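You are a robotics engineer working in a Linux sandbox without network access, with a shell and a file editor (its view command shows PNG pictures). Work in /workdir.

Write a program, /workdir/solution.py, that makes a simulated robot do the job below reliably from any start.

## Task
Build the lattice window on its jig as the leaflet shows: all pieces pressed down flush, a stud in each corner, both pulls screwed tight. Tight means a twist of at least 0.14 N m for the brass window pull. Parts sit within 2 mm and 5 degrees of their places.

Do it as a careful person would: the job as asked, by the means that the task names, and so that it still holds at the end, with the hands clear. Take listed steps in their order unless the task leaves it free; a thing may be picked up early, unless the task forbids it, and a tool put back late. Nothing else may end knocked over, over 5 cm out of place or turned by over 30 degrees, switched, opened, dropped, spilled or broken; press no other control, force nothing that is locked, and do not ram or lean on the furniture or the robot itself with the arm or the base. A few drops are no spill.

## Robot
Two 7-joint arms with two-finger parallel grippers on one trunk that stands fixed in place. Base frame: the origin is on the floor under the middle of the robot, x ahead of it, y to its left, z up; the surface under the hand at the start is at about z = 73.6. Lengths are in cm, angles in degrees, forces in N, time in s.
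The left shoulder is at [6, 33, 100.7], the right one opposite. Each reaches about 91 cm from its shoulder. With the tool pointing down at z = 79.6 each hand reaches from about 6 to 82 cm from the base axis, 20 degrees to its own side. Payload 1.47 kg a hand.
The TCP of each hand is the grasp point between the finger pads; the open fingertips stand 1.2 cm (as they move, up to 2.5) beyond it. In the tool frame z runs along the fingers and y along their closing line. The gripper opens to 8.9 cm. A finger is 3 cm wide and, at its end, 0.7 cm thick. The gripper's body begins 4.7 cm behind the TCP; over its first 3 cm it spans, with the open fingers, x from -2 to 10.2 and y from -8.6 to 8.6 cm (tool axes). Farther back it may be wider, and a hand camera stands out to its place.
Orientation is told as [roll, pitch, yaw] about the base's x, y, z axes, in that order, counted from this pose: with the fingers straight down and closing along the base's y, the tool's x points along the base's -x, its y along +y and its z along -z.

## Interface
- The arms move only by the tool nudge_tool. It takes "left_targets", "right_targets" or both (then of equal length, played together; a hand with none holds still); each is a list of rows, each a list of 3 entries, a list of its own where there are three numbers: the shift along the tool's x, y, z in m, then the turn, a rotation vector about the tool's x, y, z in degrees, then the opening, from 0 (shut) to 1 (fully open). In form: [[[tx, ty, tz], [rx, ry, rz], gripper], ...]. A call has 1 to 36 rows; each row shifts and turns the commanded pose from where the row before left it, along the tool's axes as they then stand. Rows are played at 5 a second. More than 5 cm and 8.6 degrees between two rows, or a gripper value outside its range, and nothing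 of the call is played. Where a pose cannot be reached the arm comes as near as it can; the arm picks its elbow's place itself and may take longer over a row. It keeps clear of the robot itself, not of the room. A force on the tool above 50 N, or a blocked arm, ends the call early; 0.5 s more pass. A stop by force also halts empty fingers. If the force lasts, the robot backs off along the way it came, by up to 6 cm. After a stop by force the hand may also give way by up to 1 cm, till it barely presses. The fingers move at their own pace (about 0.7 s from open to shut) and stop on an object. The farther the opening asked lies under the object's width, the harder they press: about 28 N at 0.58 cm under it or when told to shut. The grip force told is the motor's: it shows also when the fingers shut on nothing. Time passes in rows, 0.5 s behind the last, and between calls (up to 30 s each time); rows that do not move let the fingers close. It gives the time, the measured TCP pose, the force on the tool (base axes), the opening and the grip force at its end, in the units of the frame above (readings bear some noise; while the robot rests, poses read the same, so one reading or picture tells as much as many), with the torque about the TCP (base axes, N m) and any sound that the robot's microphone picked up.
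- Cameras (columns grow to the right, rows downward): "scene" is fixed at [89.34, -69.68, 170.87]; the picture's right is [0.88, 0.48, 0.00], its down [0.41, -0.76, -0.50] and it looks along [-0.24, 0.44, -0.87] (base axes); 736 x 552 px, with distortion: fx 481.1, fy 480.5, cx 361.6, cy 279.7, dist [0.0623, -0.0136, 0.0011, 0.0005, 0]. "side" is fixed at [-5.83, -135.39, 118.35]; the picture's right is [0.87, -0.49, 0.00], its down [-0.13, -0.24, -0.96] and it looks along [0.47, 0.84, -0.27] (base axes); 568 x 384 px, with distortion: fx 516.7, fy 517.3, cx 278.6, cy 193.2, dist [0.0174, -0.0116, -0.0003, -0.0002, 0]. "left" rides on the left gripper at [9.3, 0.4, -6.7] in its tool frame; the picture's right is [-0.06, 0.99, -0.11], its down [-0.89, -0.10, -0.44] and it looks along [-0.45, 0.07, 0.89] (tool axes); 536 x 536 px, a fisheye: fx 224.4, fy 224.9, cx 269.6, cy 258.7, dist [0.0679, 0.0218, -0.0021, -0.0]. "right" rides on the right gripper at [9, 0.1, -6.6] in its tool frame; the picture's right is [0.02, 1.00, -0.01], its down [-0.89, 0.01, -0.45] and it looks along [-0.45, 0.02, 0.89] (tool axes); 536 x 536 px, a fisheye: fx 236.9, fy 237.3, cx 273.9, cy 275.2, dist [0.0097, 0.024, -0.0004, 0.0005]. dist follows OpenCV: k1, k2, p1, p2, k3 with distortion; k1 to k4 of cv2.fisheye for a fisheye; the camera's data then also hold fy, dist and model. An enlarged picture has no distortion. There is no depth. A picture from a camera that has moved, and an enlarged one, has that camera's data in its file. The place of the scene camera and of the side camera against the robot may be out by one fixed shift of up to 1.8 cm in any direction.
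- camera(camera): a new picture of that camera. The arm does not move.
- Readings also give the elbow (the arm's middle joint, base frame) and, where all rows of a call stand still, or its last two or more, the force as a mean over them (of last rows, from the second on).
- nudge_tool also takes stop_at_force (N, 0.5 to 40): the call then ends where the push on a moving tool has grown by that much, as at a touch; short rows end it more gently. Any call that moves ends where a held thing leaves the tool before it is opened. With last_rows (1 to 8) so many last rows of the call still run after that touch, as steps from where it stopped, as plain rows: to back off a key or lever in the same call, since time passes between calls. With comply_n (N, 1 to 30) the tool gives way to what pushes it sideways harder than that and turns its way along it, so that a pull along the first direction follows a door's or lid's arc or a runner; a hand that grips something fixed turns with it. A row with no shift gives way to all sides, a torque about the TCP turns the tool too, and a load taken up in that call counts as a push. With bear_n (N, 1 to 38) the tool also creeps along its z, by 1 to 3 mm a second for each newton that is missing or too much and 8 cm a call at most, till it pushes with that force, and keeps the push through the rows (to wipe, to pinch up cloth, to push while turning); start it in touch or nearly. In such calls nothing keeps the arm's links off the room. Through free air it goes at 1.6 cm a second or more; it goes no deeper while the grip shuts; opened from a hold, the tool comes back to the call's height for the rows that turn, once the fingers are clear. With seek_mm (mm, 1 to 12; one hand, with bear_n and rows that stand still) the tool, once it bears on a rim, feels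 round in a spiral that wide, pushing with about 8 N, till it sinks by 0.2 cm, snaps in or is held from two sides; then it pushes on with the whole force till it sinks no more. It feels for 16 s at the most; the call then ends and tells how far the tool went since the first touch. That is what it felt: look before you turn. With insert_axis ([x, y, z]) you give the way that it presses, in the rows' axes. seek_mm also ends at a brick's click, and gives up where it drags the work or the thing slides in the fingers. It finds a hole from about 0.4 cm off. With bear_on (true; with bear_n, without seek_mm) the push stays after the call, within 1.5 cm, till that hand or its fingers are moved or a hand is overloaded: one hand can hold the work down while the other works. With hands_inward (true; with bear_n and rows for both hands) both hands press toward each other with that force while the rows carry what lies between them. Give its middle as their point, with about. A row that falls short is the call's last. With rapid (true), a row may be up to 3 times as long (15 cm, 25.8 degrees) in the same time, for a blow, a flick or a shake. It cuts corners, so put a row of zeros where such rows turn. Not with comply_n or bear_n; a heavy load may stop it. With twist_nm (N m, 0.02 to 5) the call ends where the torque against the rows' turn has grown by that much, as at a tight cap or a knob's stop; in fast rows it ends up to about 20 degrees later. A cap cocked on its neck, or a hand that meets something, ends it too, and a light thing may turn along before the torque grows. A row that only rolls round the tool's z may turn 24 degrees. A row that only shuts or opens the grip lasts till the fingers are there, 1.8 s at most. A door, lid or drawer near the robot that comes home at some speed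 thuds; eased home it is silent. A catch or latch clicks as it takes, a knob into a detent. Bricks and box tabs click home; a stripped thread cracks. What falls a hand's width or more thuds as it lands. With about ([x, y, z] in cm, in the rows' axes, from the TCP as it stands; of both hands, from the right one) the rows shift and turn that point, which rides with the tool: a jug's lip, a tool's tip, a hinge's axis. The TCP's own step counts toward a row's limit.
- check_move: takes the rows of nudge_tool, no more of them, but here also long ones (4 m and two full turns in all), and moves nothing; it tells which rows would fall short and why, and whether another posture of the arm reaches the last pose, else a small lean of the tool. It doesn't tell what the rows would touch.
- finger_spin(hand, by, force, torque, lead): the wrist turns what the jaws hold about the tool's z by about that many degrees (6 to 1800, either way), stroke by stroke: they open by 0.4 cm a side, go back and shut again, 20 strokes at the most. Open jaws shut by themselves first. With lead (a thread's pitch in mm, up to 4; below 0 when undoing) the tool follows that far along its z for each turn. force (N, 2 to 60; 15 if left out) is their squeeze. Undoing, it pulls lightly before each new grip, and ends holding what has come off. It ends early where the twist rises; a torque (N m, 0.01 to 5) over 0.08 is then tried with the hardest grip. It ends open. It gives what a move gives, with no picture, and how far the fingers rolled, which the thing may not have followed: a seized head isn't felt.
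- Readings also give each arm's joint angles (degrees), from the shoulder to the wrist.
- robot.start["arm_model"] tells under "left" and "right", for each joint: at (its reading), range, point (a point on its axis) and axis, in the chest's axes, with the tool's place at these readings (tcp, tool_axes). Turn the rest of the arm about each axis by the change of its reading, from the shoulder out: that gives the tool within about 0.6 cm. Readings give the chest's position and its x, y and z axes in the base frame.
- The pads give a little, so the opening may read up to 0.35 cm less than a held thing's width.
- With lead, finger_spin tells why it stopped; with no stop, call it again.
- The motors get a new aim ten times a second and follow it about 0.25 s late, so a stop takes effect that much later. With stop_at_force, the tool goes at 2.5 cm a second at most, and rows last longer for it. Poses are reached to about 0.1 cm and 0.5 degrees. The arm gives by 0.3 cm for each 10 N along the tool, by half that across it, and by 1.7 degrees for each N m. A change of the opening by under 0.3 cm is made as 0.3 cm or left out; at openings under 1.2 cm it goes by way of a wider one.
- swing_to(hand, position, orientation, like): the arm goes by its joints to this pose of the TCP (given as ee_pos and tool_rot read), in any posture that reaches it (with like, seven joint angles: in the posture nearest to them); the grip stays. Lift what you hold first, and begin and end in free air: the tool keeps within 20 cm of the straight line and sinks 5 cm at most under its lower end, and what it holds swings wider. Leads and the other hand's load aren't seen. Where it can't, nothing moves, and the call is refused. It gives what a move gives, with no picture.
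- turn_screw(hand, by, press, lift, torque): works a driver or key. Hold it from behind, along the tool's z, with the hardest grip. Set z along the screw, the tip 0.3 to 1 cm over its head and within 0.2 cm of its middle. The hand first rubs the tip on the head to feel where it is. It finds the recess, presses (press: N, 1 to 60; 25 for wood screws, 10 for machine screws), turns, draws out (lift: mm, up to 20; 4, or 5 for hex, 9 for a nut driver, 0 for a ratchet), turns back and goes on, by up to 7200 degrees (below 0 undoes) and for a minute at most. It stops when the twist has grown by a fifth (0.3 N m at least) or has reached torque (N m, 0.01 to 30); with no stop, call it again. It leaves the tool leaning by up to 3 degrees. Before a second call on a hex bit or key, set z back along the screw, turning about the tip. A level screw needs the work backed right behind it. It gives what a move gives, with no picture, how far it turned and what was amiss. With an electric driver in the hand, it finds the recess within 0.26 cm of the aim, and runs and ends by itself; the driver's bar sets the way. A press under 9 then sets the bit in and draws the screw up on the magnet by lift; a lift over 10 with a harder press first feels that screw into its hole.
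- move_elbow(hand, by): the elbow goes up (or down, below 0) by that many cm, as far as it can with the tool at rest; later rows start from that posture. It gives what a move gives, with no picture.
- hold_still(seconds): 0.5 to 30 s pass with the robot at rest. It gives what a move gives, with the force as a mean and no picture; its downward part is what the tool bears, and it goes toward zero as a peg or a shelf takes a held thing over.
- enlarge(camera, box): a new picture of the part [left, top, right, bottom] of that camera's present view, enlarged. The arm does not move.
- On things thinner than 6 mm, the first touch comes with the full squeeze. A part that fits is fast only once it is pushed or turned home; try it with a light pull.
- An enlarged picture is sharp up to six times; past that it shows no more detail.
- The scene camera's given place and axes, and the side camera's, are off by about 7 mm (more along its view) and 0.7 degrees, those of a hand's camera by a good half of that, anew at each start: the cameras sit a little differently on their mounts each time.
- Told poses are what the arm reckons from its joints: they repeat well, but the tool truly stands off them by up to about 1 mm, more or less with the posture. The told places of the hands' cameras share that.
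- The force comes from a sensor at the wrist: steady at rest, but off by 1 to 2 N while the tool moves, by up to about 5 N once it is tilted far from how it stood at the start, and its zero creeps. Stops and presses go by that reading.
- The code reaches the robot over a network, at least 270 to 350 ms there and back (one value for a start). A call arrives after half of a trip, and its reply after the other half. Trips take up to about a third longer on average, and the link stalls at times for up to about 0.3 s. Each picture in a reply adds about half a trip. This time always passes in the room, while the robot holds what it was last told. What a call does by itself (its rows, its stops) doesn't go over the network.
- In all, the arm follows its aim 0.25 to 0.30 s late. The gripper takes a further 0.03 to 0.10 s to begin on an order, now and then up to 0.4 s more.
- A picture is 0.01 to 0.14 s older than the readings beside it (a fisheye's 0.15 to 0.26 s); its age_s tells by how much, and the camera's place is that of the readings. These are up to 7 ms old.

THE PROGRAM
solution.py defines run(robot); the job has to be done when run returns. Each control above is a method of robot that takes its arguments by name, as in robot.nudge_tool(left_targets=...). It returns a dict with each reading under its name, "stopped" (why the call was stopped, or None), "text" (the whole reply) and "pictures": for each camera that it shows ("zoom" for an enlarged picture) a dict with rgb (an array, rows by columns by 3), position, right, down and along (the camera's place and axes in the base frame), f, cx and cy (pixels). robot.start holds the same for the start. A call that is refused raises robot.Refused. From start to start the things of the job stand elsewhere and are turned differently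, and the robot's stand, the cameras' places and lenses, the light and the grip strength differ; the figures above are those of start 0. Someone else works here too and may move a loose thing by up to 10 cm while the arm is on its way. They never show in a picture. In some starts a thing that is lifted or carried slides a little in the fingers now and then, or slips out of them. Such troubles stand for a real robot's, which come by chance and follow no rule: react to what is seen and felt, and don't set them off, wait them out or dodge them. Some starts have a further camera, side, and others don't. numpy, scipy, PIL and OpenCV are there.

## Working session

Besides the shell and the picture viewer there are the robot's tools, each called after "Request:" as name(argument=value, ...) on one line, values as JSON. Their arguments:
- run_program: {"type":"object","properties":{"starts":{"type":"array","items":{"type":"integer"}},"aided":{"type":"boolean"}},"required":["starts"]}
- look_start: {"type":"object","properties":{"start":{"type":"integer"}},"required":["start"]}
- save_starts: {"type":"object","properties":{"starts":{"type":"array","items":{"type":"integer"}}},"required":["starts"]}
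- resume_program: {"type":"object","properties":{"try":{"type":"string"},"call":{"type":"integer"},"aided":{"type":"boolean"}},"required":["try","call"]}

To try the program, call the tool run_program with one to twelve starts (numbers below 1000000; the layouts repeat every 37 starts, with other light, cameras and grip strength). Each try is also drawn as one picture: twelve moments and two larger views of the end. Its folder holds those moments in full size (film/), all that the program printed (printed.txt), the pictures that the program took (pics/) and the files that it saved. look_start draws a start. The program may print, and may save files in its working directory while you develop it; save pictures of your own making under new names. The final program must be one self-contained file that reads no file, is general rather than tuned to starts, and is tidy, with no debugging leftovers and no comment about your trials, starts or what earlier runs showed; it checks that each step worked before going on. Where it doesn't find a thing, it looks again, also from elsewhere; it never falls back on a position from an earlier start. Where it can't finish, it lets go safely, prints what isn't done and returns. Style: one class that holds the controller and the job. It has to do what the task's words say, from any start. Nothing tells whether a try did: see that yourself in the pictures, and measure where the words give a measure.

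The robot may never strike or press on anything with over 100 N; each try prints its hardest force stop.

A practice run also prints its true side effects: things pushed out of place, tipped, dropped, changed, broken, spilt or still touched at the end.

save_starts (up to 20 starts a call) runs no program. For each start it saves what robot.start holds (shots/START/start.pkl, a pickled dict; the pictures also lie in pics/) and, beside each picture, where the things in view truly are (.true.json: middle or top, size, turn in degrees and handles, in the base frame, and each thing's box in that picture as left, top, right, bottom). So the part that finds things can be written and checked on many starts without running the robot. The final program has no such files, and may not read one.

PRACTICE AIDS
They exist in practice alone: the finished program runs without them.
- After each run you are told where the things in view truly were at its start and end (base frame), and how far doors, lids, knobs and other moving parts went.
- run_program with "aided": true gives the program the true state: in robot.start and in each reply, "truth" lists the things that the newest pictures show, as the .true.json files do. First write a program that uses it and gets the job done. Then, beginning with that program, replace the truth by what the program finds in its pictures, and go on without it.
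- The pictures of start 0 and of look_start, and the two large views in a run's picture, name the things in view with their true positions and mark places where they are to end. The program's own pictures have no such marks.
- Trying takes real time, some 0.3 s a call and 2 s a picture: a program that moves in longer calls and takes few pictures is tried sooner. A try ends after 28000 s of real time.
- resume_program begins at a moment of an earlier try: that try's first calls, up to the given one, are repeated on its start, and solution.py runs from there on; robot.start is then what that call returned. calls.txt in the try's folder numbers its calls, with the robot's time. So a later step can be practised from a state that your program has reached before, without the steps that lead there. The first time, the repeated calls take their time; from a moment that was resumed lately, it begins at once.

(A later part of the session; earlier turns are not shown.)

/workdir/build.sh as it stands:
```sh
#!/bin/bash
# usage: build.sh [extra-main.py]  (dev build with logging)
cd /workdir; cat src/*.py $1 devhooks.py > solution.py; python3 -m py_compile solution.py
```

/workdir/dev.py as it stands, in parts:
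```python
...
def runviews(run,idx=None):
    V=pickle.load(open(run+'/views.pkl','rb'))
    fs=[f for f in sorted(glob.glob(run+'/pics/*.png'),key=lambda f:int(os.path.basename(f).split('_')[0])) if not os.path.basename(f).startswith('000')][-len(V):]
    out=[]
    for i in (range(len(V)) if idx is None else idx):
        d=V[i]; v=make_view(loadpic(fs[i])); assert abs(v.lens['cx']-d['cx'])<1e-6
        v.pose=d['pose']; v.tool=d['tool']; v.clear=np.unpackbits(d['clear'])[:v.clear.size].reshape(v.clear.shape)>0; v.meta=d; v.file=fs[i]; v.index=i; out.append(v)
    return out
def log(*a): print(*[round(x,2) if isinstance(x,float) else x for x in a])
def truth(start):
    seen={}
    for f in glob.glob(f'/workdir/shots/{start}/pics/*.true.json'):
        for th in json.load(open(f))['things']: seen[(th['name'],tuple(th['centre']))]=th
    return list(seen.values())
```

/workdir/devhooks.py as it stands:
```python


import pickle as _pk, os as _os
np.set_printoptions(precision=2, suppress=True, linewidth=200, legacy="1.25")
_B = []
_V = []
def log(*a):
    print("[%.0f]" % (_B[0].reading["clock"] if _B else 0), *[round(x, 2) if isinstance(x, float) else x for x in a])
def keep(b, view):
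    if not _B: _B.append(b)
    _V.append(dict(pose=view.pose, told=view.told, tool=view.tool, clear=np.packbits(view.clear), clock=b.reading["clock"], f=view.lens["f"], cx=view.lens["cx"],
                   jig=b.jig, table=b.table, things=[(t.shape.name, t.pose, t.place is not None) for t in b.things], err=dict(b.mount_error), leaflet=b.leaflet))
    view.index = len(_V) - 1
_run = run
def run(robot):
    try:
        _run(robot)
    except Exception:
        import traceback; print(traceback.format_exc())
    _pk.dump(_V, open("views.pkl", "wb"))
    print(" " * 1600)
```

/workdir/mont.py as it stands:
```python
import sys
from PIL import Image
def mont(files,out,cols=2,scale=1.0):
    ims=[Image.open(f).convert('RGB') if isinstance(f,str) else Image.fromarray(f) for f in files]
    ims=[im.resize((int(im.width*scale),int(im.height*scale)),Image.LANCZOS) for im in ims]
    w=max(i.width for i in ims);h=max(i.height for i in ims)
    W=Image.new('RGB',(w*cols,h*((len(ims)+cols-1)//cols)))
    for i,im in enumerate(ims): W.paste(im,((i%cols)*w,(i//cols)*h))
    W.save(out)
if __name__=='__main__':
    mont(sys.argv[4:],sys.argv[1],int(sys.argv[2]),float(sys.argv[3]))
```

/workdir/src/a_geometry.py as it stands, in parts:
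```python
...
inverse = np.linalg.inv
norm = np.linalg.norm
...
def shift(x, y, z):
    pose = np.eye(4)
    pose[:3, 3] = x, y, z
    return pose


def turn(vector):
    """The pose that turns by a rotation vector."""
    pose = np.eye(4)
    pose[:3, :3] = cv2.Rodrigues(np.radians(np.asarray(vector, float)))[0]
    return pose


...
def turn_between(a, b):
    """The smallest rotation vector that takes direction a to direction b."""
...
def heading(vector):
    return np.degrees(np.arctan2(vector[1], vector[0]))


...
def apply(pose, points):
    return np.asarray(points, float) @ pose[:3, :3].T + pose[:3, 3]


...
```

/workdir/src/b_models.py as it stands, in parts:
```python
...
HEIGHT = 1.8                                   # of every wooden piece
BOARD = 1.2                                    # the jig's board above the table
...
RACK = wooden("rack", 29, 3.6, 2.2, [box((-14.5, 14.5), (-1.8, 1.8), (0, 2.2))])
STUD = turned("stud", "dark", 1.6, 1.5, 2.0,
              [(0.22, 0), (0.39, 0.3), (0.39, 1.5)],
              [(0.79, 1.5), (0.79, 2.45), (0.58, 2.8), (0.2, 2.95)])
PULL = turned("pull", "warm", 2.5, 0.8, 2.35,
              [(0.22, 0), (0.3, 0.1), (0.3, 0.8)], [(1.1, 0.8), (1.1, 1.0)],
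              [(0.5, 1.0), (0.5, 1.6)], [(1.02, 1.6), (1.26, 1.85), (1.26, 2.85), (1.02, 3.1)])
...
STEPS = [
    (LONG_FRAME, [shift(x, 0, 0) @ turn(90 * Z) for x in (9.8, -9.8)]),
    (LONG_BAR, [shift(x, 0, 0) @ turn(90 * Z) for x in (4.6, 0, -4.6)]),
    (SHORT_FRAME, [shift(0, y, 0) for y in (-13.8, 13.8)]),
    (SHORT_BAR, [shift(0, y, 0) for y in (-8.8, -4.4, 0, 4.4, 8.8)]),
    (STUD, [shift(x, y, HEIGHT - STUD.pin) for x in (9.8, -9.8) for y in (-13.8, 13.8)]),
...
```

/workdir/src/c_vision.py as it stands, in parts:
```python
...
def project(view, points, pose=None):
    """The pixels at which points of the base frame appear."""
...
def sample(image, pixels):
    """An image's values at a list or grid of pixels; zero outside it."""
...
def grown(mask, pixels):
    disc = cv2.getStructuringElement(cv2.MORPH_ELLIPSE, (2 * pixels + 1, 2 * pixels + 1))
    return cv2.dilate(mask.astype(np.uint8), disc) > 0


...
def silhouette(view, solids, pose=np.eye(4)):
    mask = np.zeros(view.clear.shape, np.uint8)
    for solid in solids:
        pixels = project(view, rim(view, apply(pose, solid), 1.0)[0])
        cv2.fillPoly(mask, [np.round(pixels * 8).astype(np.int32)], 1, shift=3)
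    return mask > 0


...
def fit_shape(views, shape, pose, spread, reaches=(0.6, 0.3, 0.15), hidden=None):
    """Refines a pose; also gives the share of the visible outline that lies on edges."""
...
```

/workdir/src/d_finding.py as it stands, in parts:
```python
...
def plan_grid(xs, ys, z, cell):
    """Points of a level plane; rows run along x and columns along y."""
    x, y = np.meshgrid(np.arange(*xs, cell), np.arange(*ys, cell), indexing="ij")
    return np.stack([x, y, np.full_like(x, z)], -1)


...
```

View /workdir/m1.png

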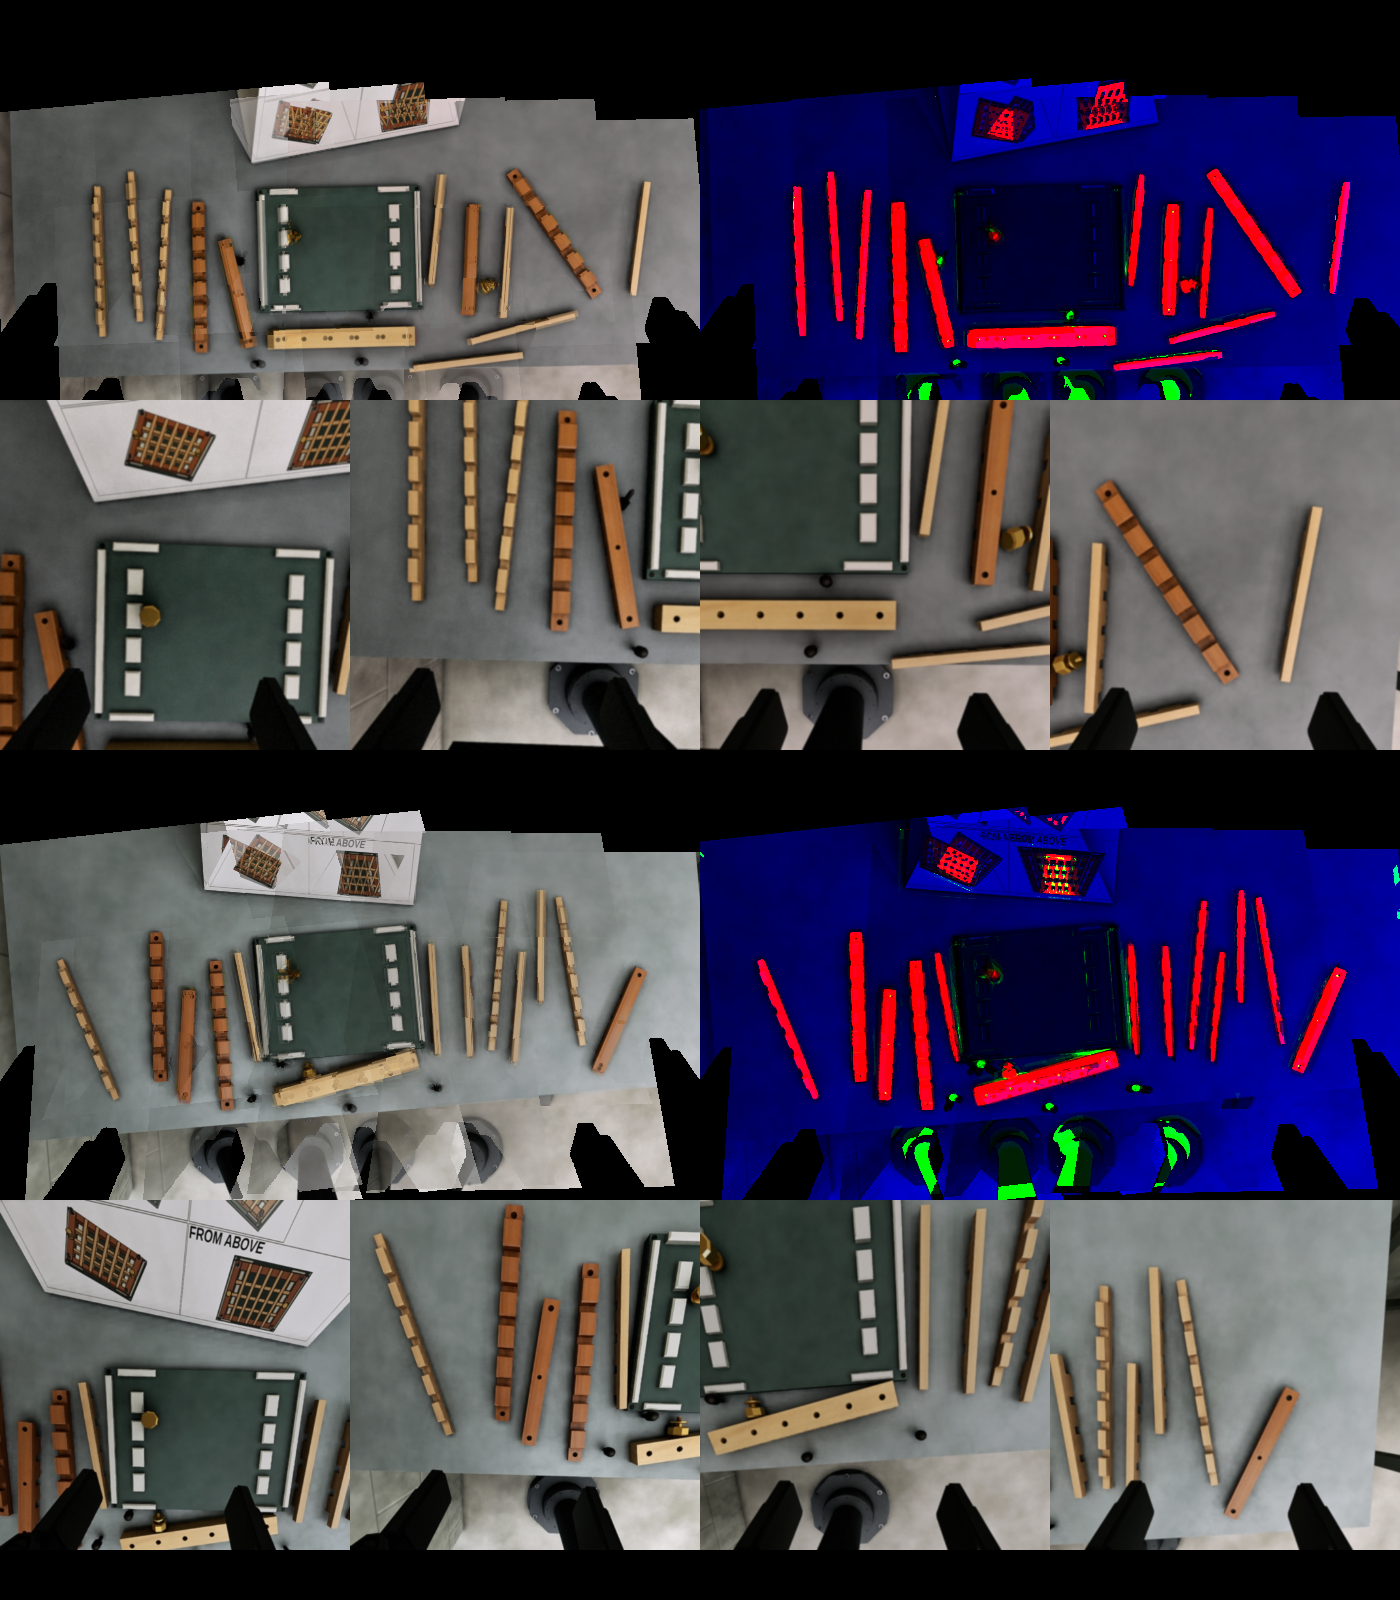

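```bash
cd /workdir
cat >> src/d_finding.py <<'EOF'
def agreement(views, images, grid):
    """The mean of per-view images at the points of a grid, and how many views see each point."""
    total, count = np.zeros(grid.shape[:-1], np.float32), np.zeros(grid.shape[:-1], np.float32)
    for view, image in zip(views, images):
        pixels = project(view, grid)
        seen = sample(view.clear, pixels) > 0.99
        total += seen * sample(image, pixels)
        count += seen
    return total / np.maximum(count, 1), count


def sweep(plan, yaws):
    """Yields a plan turned so that each yaw runs along its rows, with the way back."""
    side = int(np.hypot(*plan.shape)) + 2
    for yaw in yaws:
        cos, sin = np.cos(np.radians(yaw)), np.sin(np.radians(yaw))
        back = np.array([[sin, cos, 0], [cos, -sin, 0]])
        back[:, 2] = np.array(plan.shape[::-1]) / 2 - back[:, :2] @ [side / 2, side / 2]
        flags = cv2.INTER_LINEAR | cv2.WARP_INVERSE_MAP
        yield yaw, cv2.warpAffine(plan, back, (side, side), flags=flags), back


def find_leaflet(views, jig):
    """The middle of the leaflet's lower edge, x pointing behind it; a long dark-to-white step."""
    cell, (x, y, z) = 0.3, jig[:3, 3]
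    grid = plan_grid((x + 8, x + 38), (y - 55, y + 55), z - 0.8, cell)
    images = [np.log(np.maximum(view.channels["white"] * ~view.masks["warm"], 90)) for view in views]
    plan = sum(sign * agreement(views, images, grid + 0.5 * sign * X)[0] for sign in (1, -1))
    local = np.abs(apply(inverse(jig), grid))
    plan *= (np.abs(plan) < 1.2) & ((local[..., 0] > 13.5) | (local[..., 1] > 17))
    guesses = []
    for yaw, turned_plan, back in sweep(np.clip(plan, -0.4, 0.4), np.arange(60, 120, 0.75)):
        _, score, _, at = cv2.minMaxLoc(cv2.blur(turned_plan, (int(42 / cell), 2)))
        guesses.append((score, yaw, *(back @ [*at, 1])[::-1] * cell + grid[0, 0, :2]))
    score, yaw, x, y = max(guesses)
    log("leaflet", score, x, y, yaw - 90)
    return shift(x, y, z - BOARD) @ turn((yaw - 90) * Z) if score > 0.12 else None


def covered(view, things, material="warm"):
    """The part of a view that known things of a material fill."""
    mask = np.zeros(view.clear.shape, bool)
    for thing in things:
        if thing.shape.material == material:
            mask |= silhouette(view, thing.shape.solids, thing.pose)
    return mask


def fill_of(views, shape, pose):
    """The share of a shape's silhouette that shows wood, and whether that wood is the red kind."""
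    masks = [silhouette(view, shape.solids, pose) & view.clear for view in views]
    wood = np.vstack([view.rgb[mask & view.masks["warm"]] for view, mask in zip(views, masks)])
    if len(wood) < 50:
        return 0.0, False
    hue = np.median((wood[:, 1] - wood[:, 2]) / np.maximum(wood[:, 0] - wood[:, 2], 1))
    return len(wood) / sum(mask.sum() for mask in masks), hue < 0.5


def rolled(shape, pose, quarters):
    """A piece's pose after it is rolled by quarter turns on the plane that it lies on."""
    height = shape.width if quarters % 2 else shape.height
    return pose @ shift(0, 0, height / 2) @ turn(90 * quarters * X) @ shift(0, 0, -shape.height / 2)


def fit_wooden(views, shape, pose, others, level=True, reaches=(0.8, 0.4, 0.2)):
    """Fits a wooden thing near a pose; gives the pose and a score from 0 to 1."""
    line = apply(pose, np.outer(np.linspace(-0.5, 0.5, 9) * shape.length, X))
    views = [view for view in views if sample(view.clear, project(view, line)).mean() > 0.2]
    views = sorted(views, key=lambda view: norm((view.pose - pose)[:2, 3]))[:4]
    if not views:
        return pose, 0.0
    hidden = [grown(covered(view, others), 1) for view in views]
    spread = [1, 1, 0.05, 0.2, 0.1, 4] if level else [1, 1, 1, 12, 5, 5]
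    pose, share = fit_shape(views, shape, pose, spread, reaches, hidden)
    fill, red = fill_of(views, shape, pose)
    return pose, share * fill * (1 if red == ("frame" in shape.name) else 0.7)


def wood_guesses(views, shapes, known, xs, ys, floor):
    """Places where rectangles of the shapes match the wood seen just above a floor, best first."""
    cell = 0.2
    grid = plan_grid(xs, ys, floor + HEIGHT / 2, cell)
    plan = agreement(views, [view.masks["warm"] for view in views], grid)[0] ** 3
    plan *= 1 - 0.65 * agreement(views, [covered(view, known) for view in views], grid)[0] ** 3
    guesses = []
    for yaw, turned_plan, back in sweep(plan, np.arange(0, 180, 1.5)):
        for shape in shapes:
            length, width = int(shape.length / cell) | 1, int(shape.width / cell + 0.5) | 1
            inner, wider, longer = (cv2.boxFilter(turned_plan, -1, size, normalize=False) for size in
                                    ((length, width), (length, width + 8), (length + 14, width)))
            score = (inner / (length * width) - 0.8 * (wider - inner) / (8 * length)
                     - 0.5 * (longer - inner) / (14 * width))
            while True:
                _, best, _, (u, v) = cv2.minMaxLoc(score)
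                if best < 0.3:
                    break
                score[max(v - 8, 0):v + 9, max(u - 60, 0):u + 61] = 0
                x, y = (back @ [u, v, 1])[::-1] * cell + grid[0, 0, :2]
                guesses.append((best, shape, shift(x, y, floor) @ turn(yaw * Z)))
    return [guess[1:] for guess in sorted(guesses, key=lambda guess: -guess[0])]


def coincide(shape, pose, thing):
    """Whether a wooden shape at a pose would largely lie inside a known thing."""
    if thing.shape.turned:
        return False
    line = np.outer(np.linspace(-0.5, 0.5, 15) * shape.length, X) + shape.height / 2 * Z
    local = np.abs(apply(inverse(thing.pose) @ pose, line) - thing.shape.height / 2 * Z)
    return (local < [thing.shape.length / 2, thing.shape.width / 2 + 0.5, 1.4]).all(1).mean() > 0.35


def find_wooden(views, wanted, known, xs, ys, floor, level=True):
    """Finds as many of the wanted wooden shapes as the views show, level or lying anyhow."""
    wanted, found, tried = list(wanted), [], []
    shapes = list({shape.name: shape for shape in wanted}.values())
    for shape, guess in wood_guesses(views, shapes, known, xs, ys, floor) if wanted else []:
        spare = [index for index, other in enumerate(wanted) if other is shape]
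        rivals = known + found + [thing for thing in tried if thing.shape is shape]
        if not spare or len(tried) > 5 or any(coincide(shape, guess, thing) for thing in rivals):
            continue
        reaches = (0.8, 0.4, 0.2) if level else (1.2, 0.9, 0.6, 0.4, 0.2)
        fits = [fit_wooden(views, shape, rolled(shape, guess, quarters), known + found, level, reaches)
                for quarters in range(1 if level or shape is RACK else 4)]
        pose, score = max(fits, key=lambda fit: fit[1])
        log("  wood", shape.name, pose[:3, 3], heading(pose[:3, 0]), np.array([f[1] for f in fits])) if score < 0.85 or not level else None
        if score > 0.65 and not any(coincide(shape, pose, thing) for thing in known + found):
            found.append(Record(shape=shape, pose=pose, place=None))
            del wanted[spare[0]]
        else:
            tried.append(Record(shape=shape, pose=guess))
    return found


def evidence(view, shape, others):
    """For each pixel, from -1 to 1, how much it looks like a stud or a pull."""
    if shape is STUD:
        image = np.clip((0.3 * view.level + view.channels["dark"]) / (0.14 * view.level), -1, 1)
        image[view.masks["warm"]] = -1
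    else:
        image = np.where(view.masks["warm"], 1.0, -1.0)
        image[view.masks["dark"] & ~view.masks["warm"]] = -0.2
    explained = grown(covered(view, others, shape.material), int(1 + view.lens["f"] / 250))
    return (np.where(explained, np.minimum(image, 0.1), image) * view.clear).astype(np.float32)


def head_of(thing):
    return apply(thing.pose, thing.shape.head * Z)


def axis_pose(shape, head, axis):
    """The pose of a stud or pull with its head at a point and its axis along a direction."""
    return shift(*head) @ turn(turn_between(Z, axis)) @ shift(0, 0, -shape.head)


def support(views, images, shape, pose):
    """The evidence inside a small shape's silhouette, as square cm a view."""
    vertices = apply(pose, np.vstack(shape.solids))
    cuts = np.cumsum([len(solid) for solid in shape.solids])[:-1]
    total = 0.0
    for view, image in zip(views, images):
        pixels = project(view, vertices)
        left, top = np.clip(pixels.min(0), 0, None).astype(int)
        right, bottom = np.clip(pixels.max(0) + 2, 0, None).astype(int)
        patch = image[top:bottom, left:right]
        if patch.size:
            mask = np.zeros(patch.shape, np.uint8)
            for part in np.split(((pixels - [left, top]) * 8).astype(np.int32), cuts):
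                cv2.fillConvexPoly(mask, cv2.convexHull(part), 1, shift=3)
            total += (patch * mask).sum() * (view.distance / view.lens["f"]) ** 2
    return total / len(views)


def fit_turned(views, shape, head, others, table, axes=None):
    """Finds how a stud or pull lies whose head is near a point; gives its pose and a score."""
    images = [evidence(view, shape, others) for view in views]
    for view in views:
        local = apply(inverse(view.pose), head)
        view.distance = norm(local) * max(local[2] / norm(local), 0.3) ** 1.5
    vertices = np.vstack(shape.solids)

    def worth(head, axis):
        pose = axis_pose(shape, head, axis)
        sunk = max(0, table - 0.15 - apply(pose, vertices)[:, 2].min())
        return support(views, images, shape, pose) - 2 * sunk, head, axis

    def climb(best, sizes):
        for size in sizes:
            sideways = turn(turn_between(Z, best[2]))[:3, :2].T
            for move, lean in [(way, 0) for way in (X, Y, Z)] + [(0, way) for way in sideways]:
                for sign in (size, -size):
                    axis = best[2] + sign * lean
                    trial = worth(best[1] + sign * move, axis / norm(axis))
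                    if trial[0] > best[0]:
                        best = trial
                        break
        return best

    if axes is None:
        axes = [Z, -Z] + [(turn(yaw * Z) @ turn(tilt * Y))[:3, 2]
                          for tilt in (40, 85, 135) for yaw in range(0, 360, 45)]
    head = climb(worth(np.asarray(head, float), axes[0]), (0.6, 0.4, 0.3))[1]
    trials = sorted((climb(worth(head, axis), (0.4, 0.3, 0.2)) for axis in axes), key=lambda t: -t[0])
    score, head, axis = max((climb(trial, (0.2, 0.15, 0.1, 0.1, 0.06, 0.04, 0.03, 0.02))
                             for trial in trials[:4]), key=lambda trial: trial[0])
    return axis_pose(shape, head, axis), score / shape.width ** 2


def turned_guesses(views, shape, known, xs, ys, table):
    """Points that look like the head of a stud or pull from several views, best first."""
    cell = 0.2
    images = [evidence(view, shape, known) for view in views]
    size, guesses = shape.width / cell, []
    for height in np.arange(0.8, 5.7, 0.6):
        grid = plan_grid(xs, ys, table + height, cell)
        plan, count = agreement(views, images, grid)
        plan = ((plan + 1) / 2) ** 2
        score = cv2.GaussianBlur(plan, (0, 0), 0.25 * size) - cv2.GaussianBlur(plan, (0, 0), 0.8 * size)
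        score *= np.interp(count, [0, 1, 2], [0, 0.7, 1])
        peaks = (score == ndimage.maximum_filter(score, 11)) & (score > 0.13)
        guesses += zip(score[peaks], grid[peaks])
    heads = []
    for score, head in sorted(guesses, key=lambda guess: -guess[0]):
        if all(norm((head - other) * [1, 1, 0.5]) > 0.9 * shape.width for _, other in heads):
            heads.append((score, head))
    return heads


EOF
cat > t2.py <<'EOF'
from dev import *
import time,sys
for run in sys.argv[1:]:
    st=int(run.split('start')[1])
    V=runviews(run,range(7,17)); table=V[0].meta['table']; jig=V[0].meta['jig']; x,y=jig[:2,3]; xs,ys=(x-32,x+38),(y-75,y+70)
    t=time.time(); find_leaflet(V,jig)
    want=[RACK]+[s for s,p in STEPS[:4] for _ in p]
    F=find_wooden(V,want,[],xs,ys,table); print(len(F),time.time()-t)
    T=truth(st)
    E=[]
    for f in F:
        c=[th for th in T if th['name']==f.shape.name]
        if c: E.append(min(norm(np.array(th['centre'])-apply(f.pose,0.9*Z)) for th in c))
    print('err',np.array(E))
    for sh in (STUD,PULL):
        t=time.time(); G=turned_guesses(V,sh,F,xs,ys,table); print(sh.name,time.time()-t,[th['centre'] for th in T if sh.name in th['name']])
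        for s,h in G[:7 if sh is STUD else 4]:
            vs=sorted([v for v in V if sample(v.clear,project(v,[h]))[0]>.9],key=lambda v:norm(v.pose[:3,3]-h))[:3]
            t=time.time(); P,sc=fit_turned(vs,sh,h,F,table); print('  %.2f'%s,h,len(vs),apply(P,sh.head*Z),P[:3,2],round(sc,2),round(time.time()-t,1))
EOF
python3 t2.py runs/006_start6 runs/006_start13
```

```text
leaflet 0.4 79.4 -1.06 10.5
  wood long frame piece [52.38 29.88 74.25] 1.34 [0.82]
  wood short lattice bar [ 35.62 -23.8   74.13] 96.95 [0.78]
  wood short frame piece [49.15 22.42 74.19] 13.24 [0.64]
  wood long lattice bar [54.9  37.09 74.25] 176.6 [0.8]
  wood long lattice bar [58.5  42.72 74.26] 3.54 [0.74]
  wood short lattice bar [ 61.67 -17.39  74.3 ] 174.0 [0.64]
  wood short frame piece [ 55.82 -24.36  74.25] 177.77 [0.78]
  wood short lattice bar [ 60.13 -57.93  74.2 ] 172.71 [0.83]
  wood short frame piece [ 61.73 -16.79  74.26] 174.0 [0.16]
  wood short lattice bar [49.06 23.03 74.19] 13.17 [0.3]
  wood short lattice bar [49.3  21.78 74.12] 13.38 [0.24]
11 4.526401042938232
err [0.18 0.23 0.07 0.15 0.11 0.23 0.08 0.13 0.14 0.27]
stud 0.956540584564209 [[55.9, 21.6, 75.7], [35.4, 18.5, 75.7], [35.8, -2.3, 75.7], [44.7, -4.2, 75.7]]
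  0.57 [35.97 -2.28 75.55] 2 [35.87 -2.3  76.03] [0.07 0.09 0.99] 0.41 0.2
  0.57 [35.57 18.52 76.15] 2 [35.31 18.58 76.06] [0.05 0.02 1.  ] 0.31 0.2
  0.54 [44.97 -4.08 76.15] 3 [44.85 -4.13 76.  ] [-0.01  0.    1.  ] 0.63 0.3
  0.52 [55.77 21.72 75.55] 3 [55.58 21.85 74.95] [-0.34  0.16 -0.93] 0.68 0.3
  0.38 [33.57  9.72 79.75] 1 [34.    9.62 81.08] [-0.43  0.85 -0.3 ] 1.37 0.1
  0.37 [29.37 25.92 79.15] 1 [31.13 26.22 80.05] [ 0.86 -0.1  -0.51] 1.52 0.1
  0.36 [ 29.57 -25.88  79.75] 1 [ 31.54 -26.08  81.2 ] [ 0.74  0.34 -0.58] 1.62 0.1
pull 0.9786152839660645 []
  0.68 [60.37 10.52 77.95] 3 [60.34 10.52 77.81] [ 0.36 -0.15  0.92] 0.93 0.4
  0.59 [ 50.77 -27.68  74.95] 3 [ 50.62 -27.38  75.51] [-0.34  0.94 -0.01] 1.01 0.3
  0.55 [39.77 20.32 76.15] 2 [40.68 20.52 75.65] [-0.85 -0.12 -0.52] 1.09 0.3
  0.55 [58.57 24.72 76.15] 3 [58.77 24.74 75.37] [ 0.84  0.24 -0.48] 1.05 0.4
leaflet 0.4 88.46 5.47 -4.5
  wood long frame piece [66.47 35.35 73.06] 1.67 [0.85]
  wood long frame piece [60.8  22.72 73.02] 4.59 [0.75]
  wood short frame piece [58.99 29.49 73.04] 177.19 [0.85]
  wood short lattice bar [ 78.3  -41.18  73.1 ] -0.57 [0.82]
  wood short frame piece [ 63.77 -56.73  73.06] 156.5 [0.62]
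  wood short lattice bar [ 67.58 -26.57  73.06] 2.76 [0.84]
  wood long lattice bar [ 72.79 -32.6   73.07] 175.19 [0.78]
  wood long lattice bar [ 73.67 -47.13  73.09] 9.44 [0.81]
  wood short lattice bar [ 66.42 -36.53  73.13] 174.95 [0.65]
  wood short lattice bar [ 67.96 -19.79  73.15] 3.42 [0.68]
  wood rack [52.36 -2.29 73.13] 105.77 [0.73]
12 4.36263632774353
err [0.1  0.08 0.14 0.23 0.2  0.23 0.23 0.22 0.18 0.12 0.19]
stud 0.8597698211669922 [[46.6, -2.9, 74.5], [55.0, 10.8, 74.5], [48.4, 16.4, 74.5], [50.2, -20.2, 74.5]]
  0.63 [48.38 16.51 75.06] 3 [48.44 16.31 74.95] [ 0.04 -0.06  1.  ] 0.65 0.3
  0.61 [46.78 -2.89 75.06] 2 [46.6  -2.97 74.98] [0.15 0.   0.99] 0.52 0.2
  0.61 [ 50.38 -20.29  75.06] 3 [ 50.26 -20.25  74.93] [0.06 0.13 0.99] 0.54 0.3
  0.60 [55.18 10.91 75.06] 3 [55.08 10.77 75.01] [ 0.04 -0.13  0.99] 0.78 0.3
  0.41 [ 84.98 -73.29  75.06] 1 [ 84.78 -73.    75.6 ] [-0.92  0.2   0.33] 0.68 0.2
  0.40 [ 83.98 -71.69  76.86] 1 [ 83.7  -71.49  77.48] [-0.89  0.29  0.36] 0.59 0.2
  0.39 [ 82.78 -70.29  78.66] 1 [ 82.74 -70.09  79.22] [-0.83  0.34  0.44] 0.51 0.2
pull 1.0512011051177979 []
  0.65 [72.78  8.11 76.86] 3 [72.58  8.01 76.66] [-0.   -0.02  1.  ] 0.96 0.4
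  0.55 [ 54.78 -52.69  74.46] 2 [ 56.59 -52.99  75.42] [-0.92  0.39 -0.  ] 1.15 0.3
  0.54 [53.78  5.31 73.86] 3 [53.28  5.1  74.41] [-0.98 -0.18  0.09] 0.87 0.4
  0.53 [ 72.98 -60.49  73.86] 2 [ 71.14 -59.58  74.26] [ 0.91 -0.32 -0.25] 0.97 0.3
```

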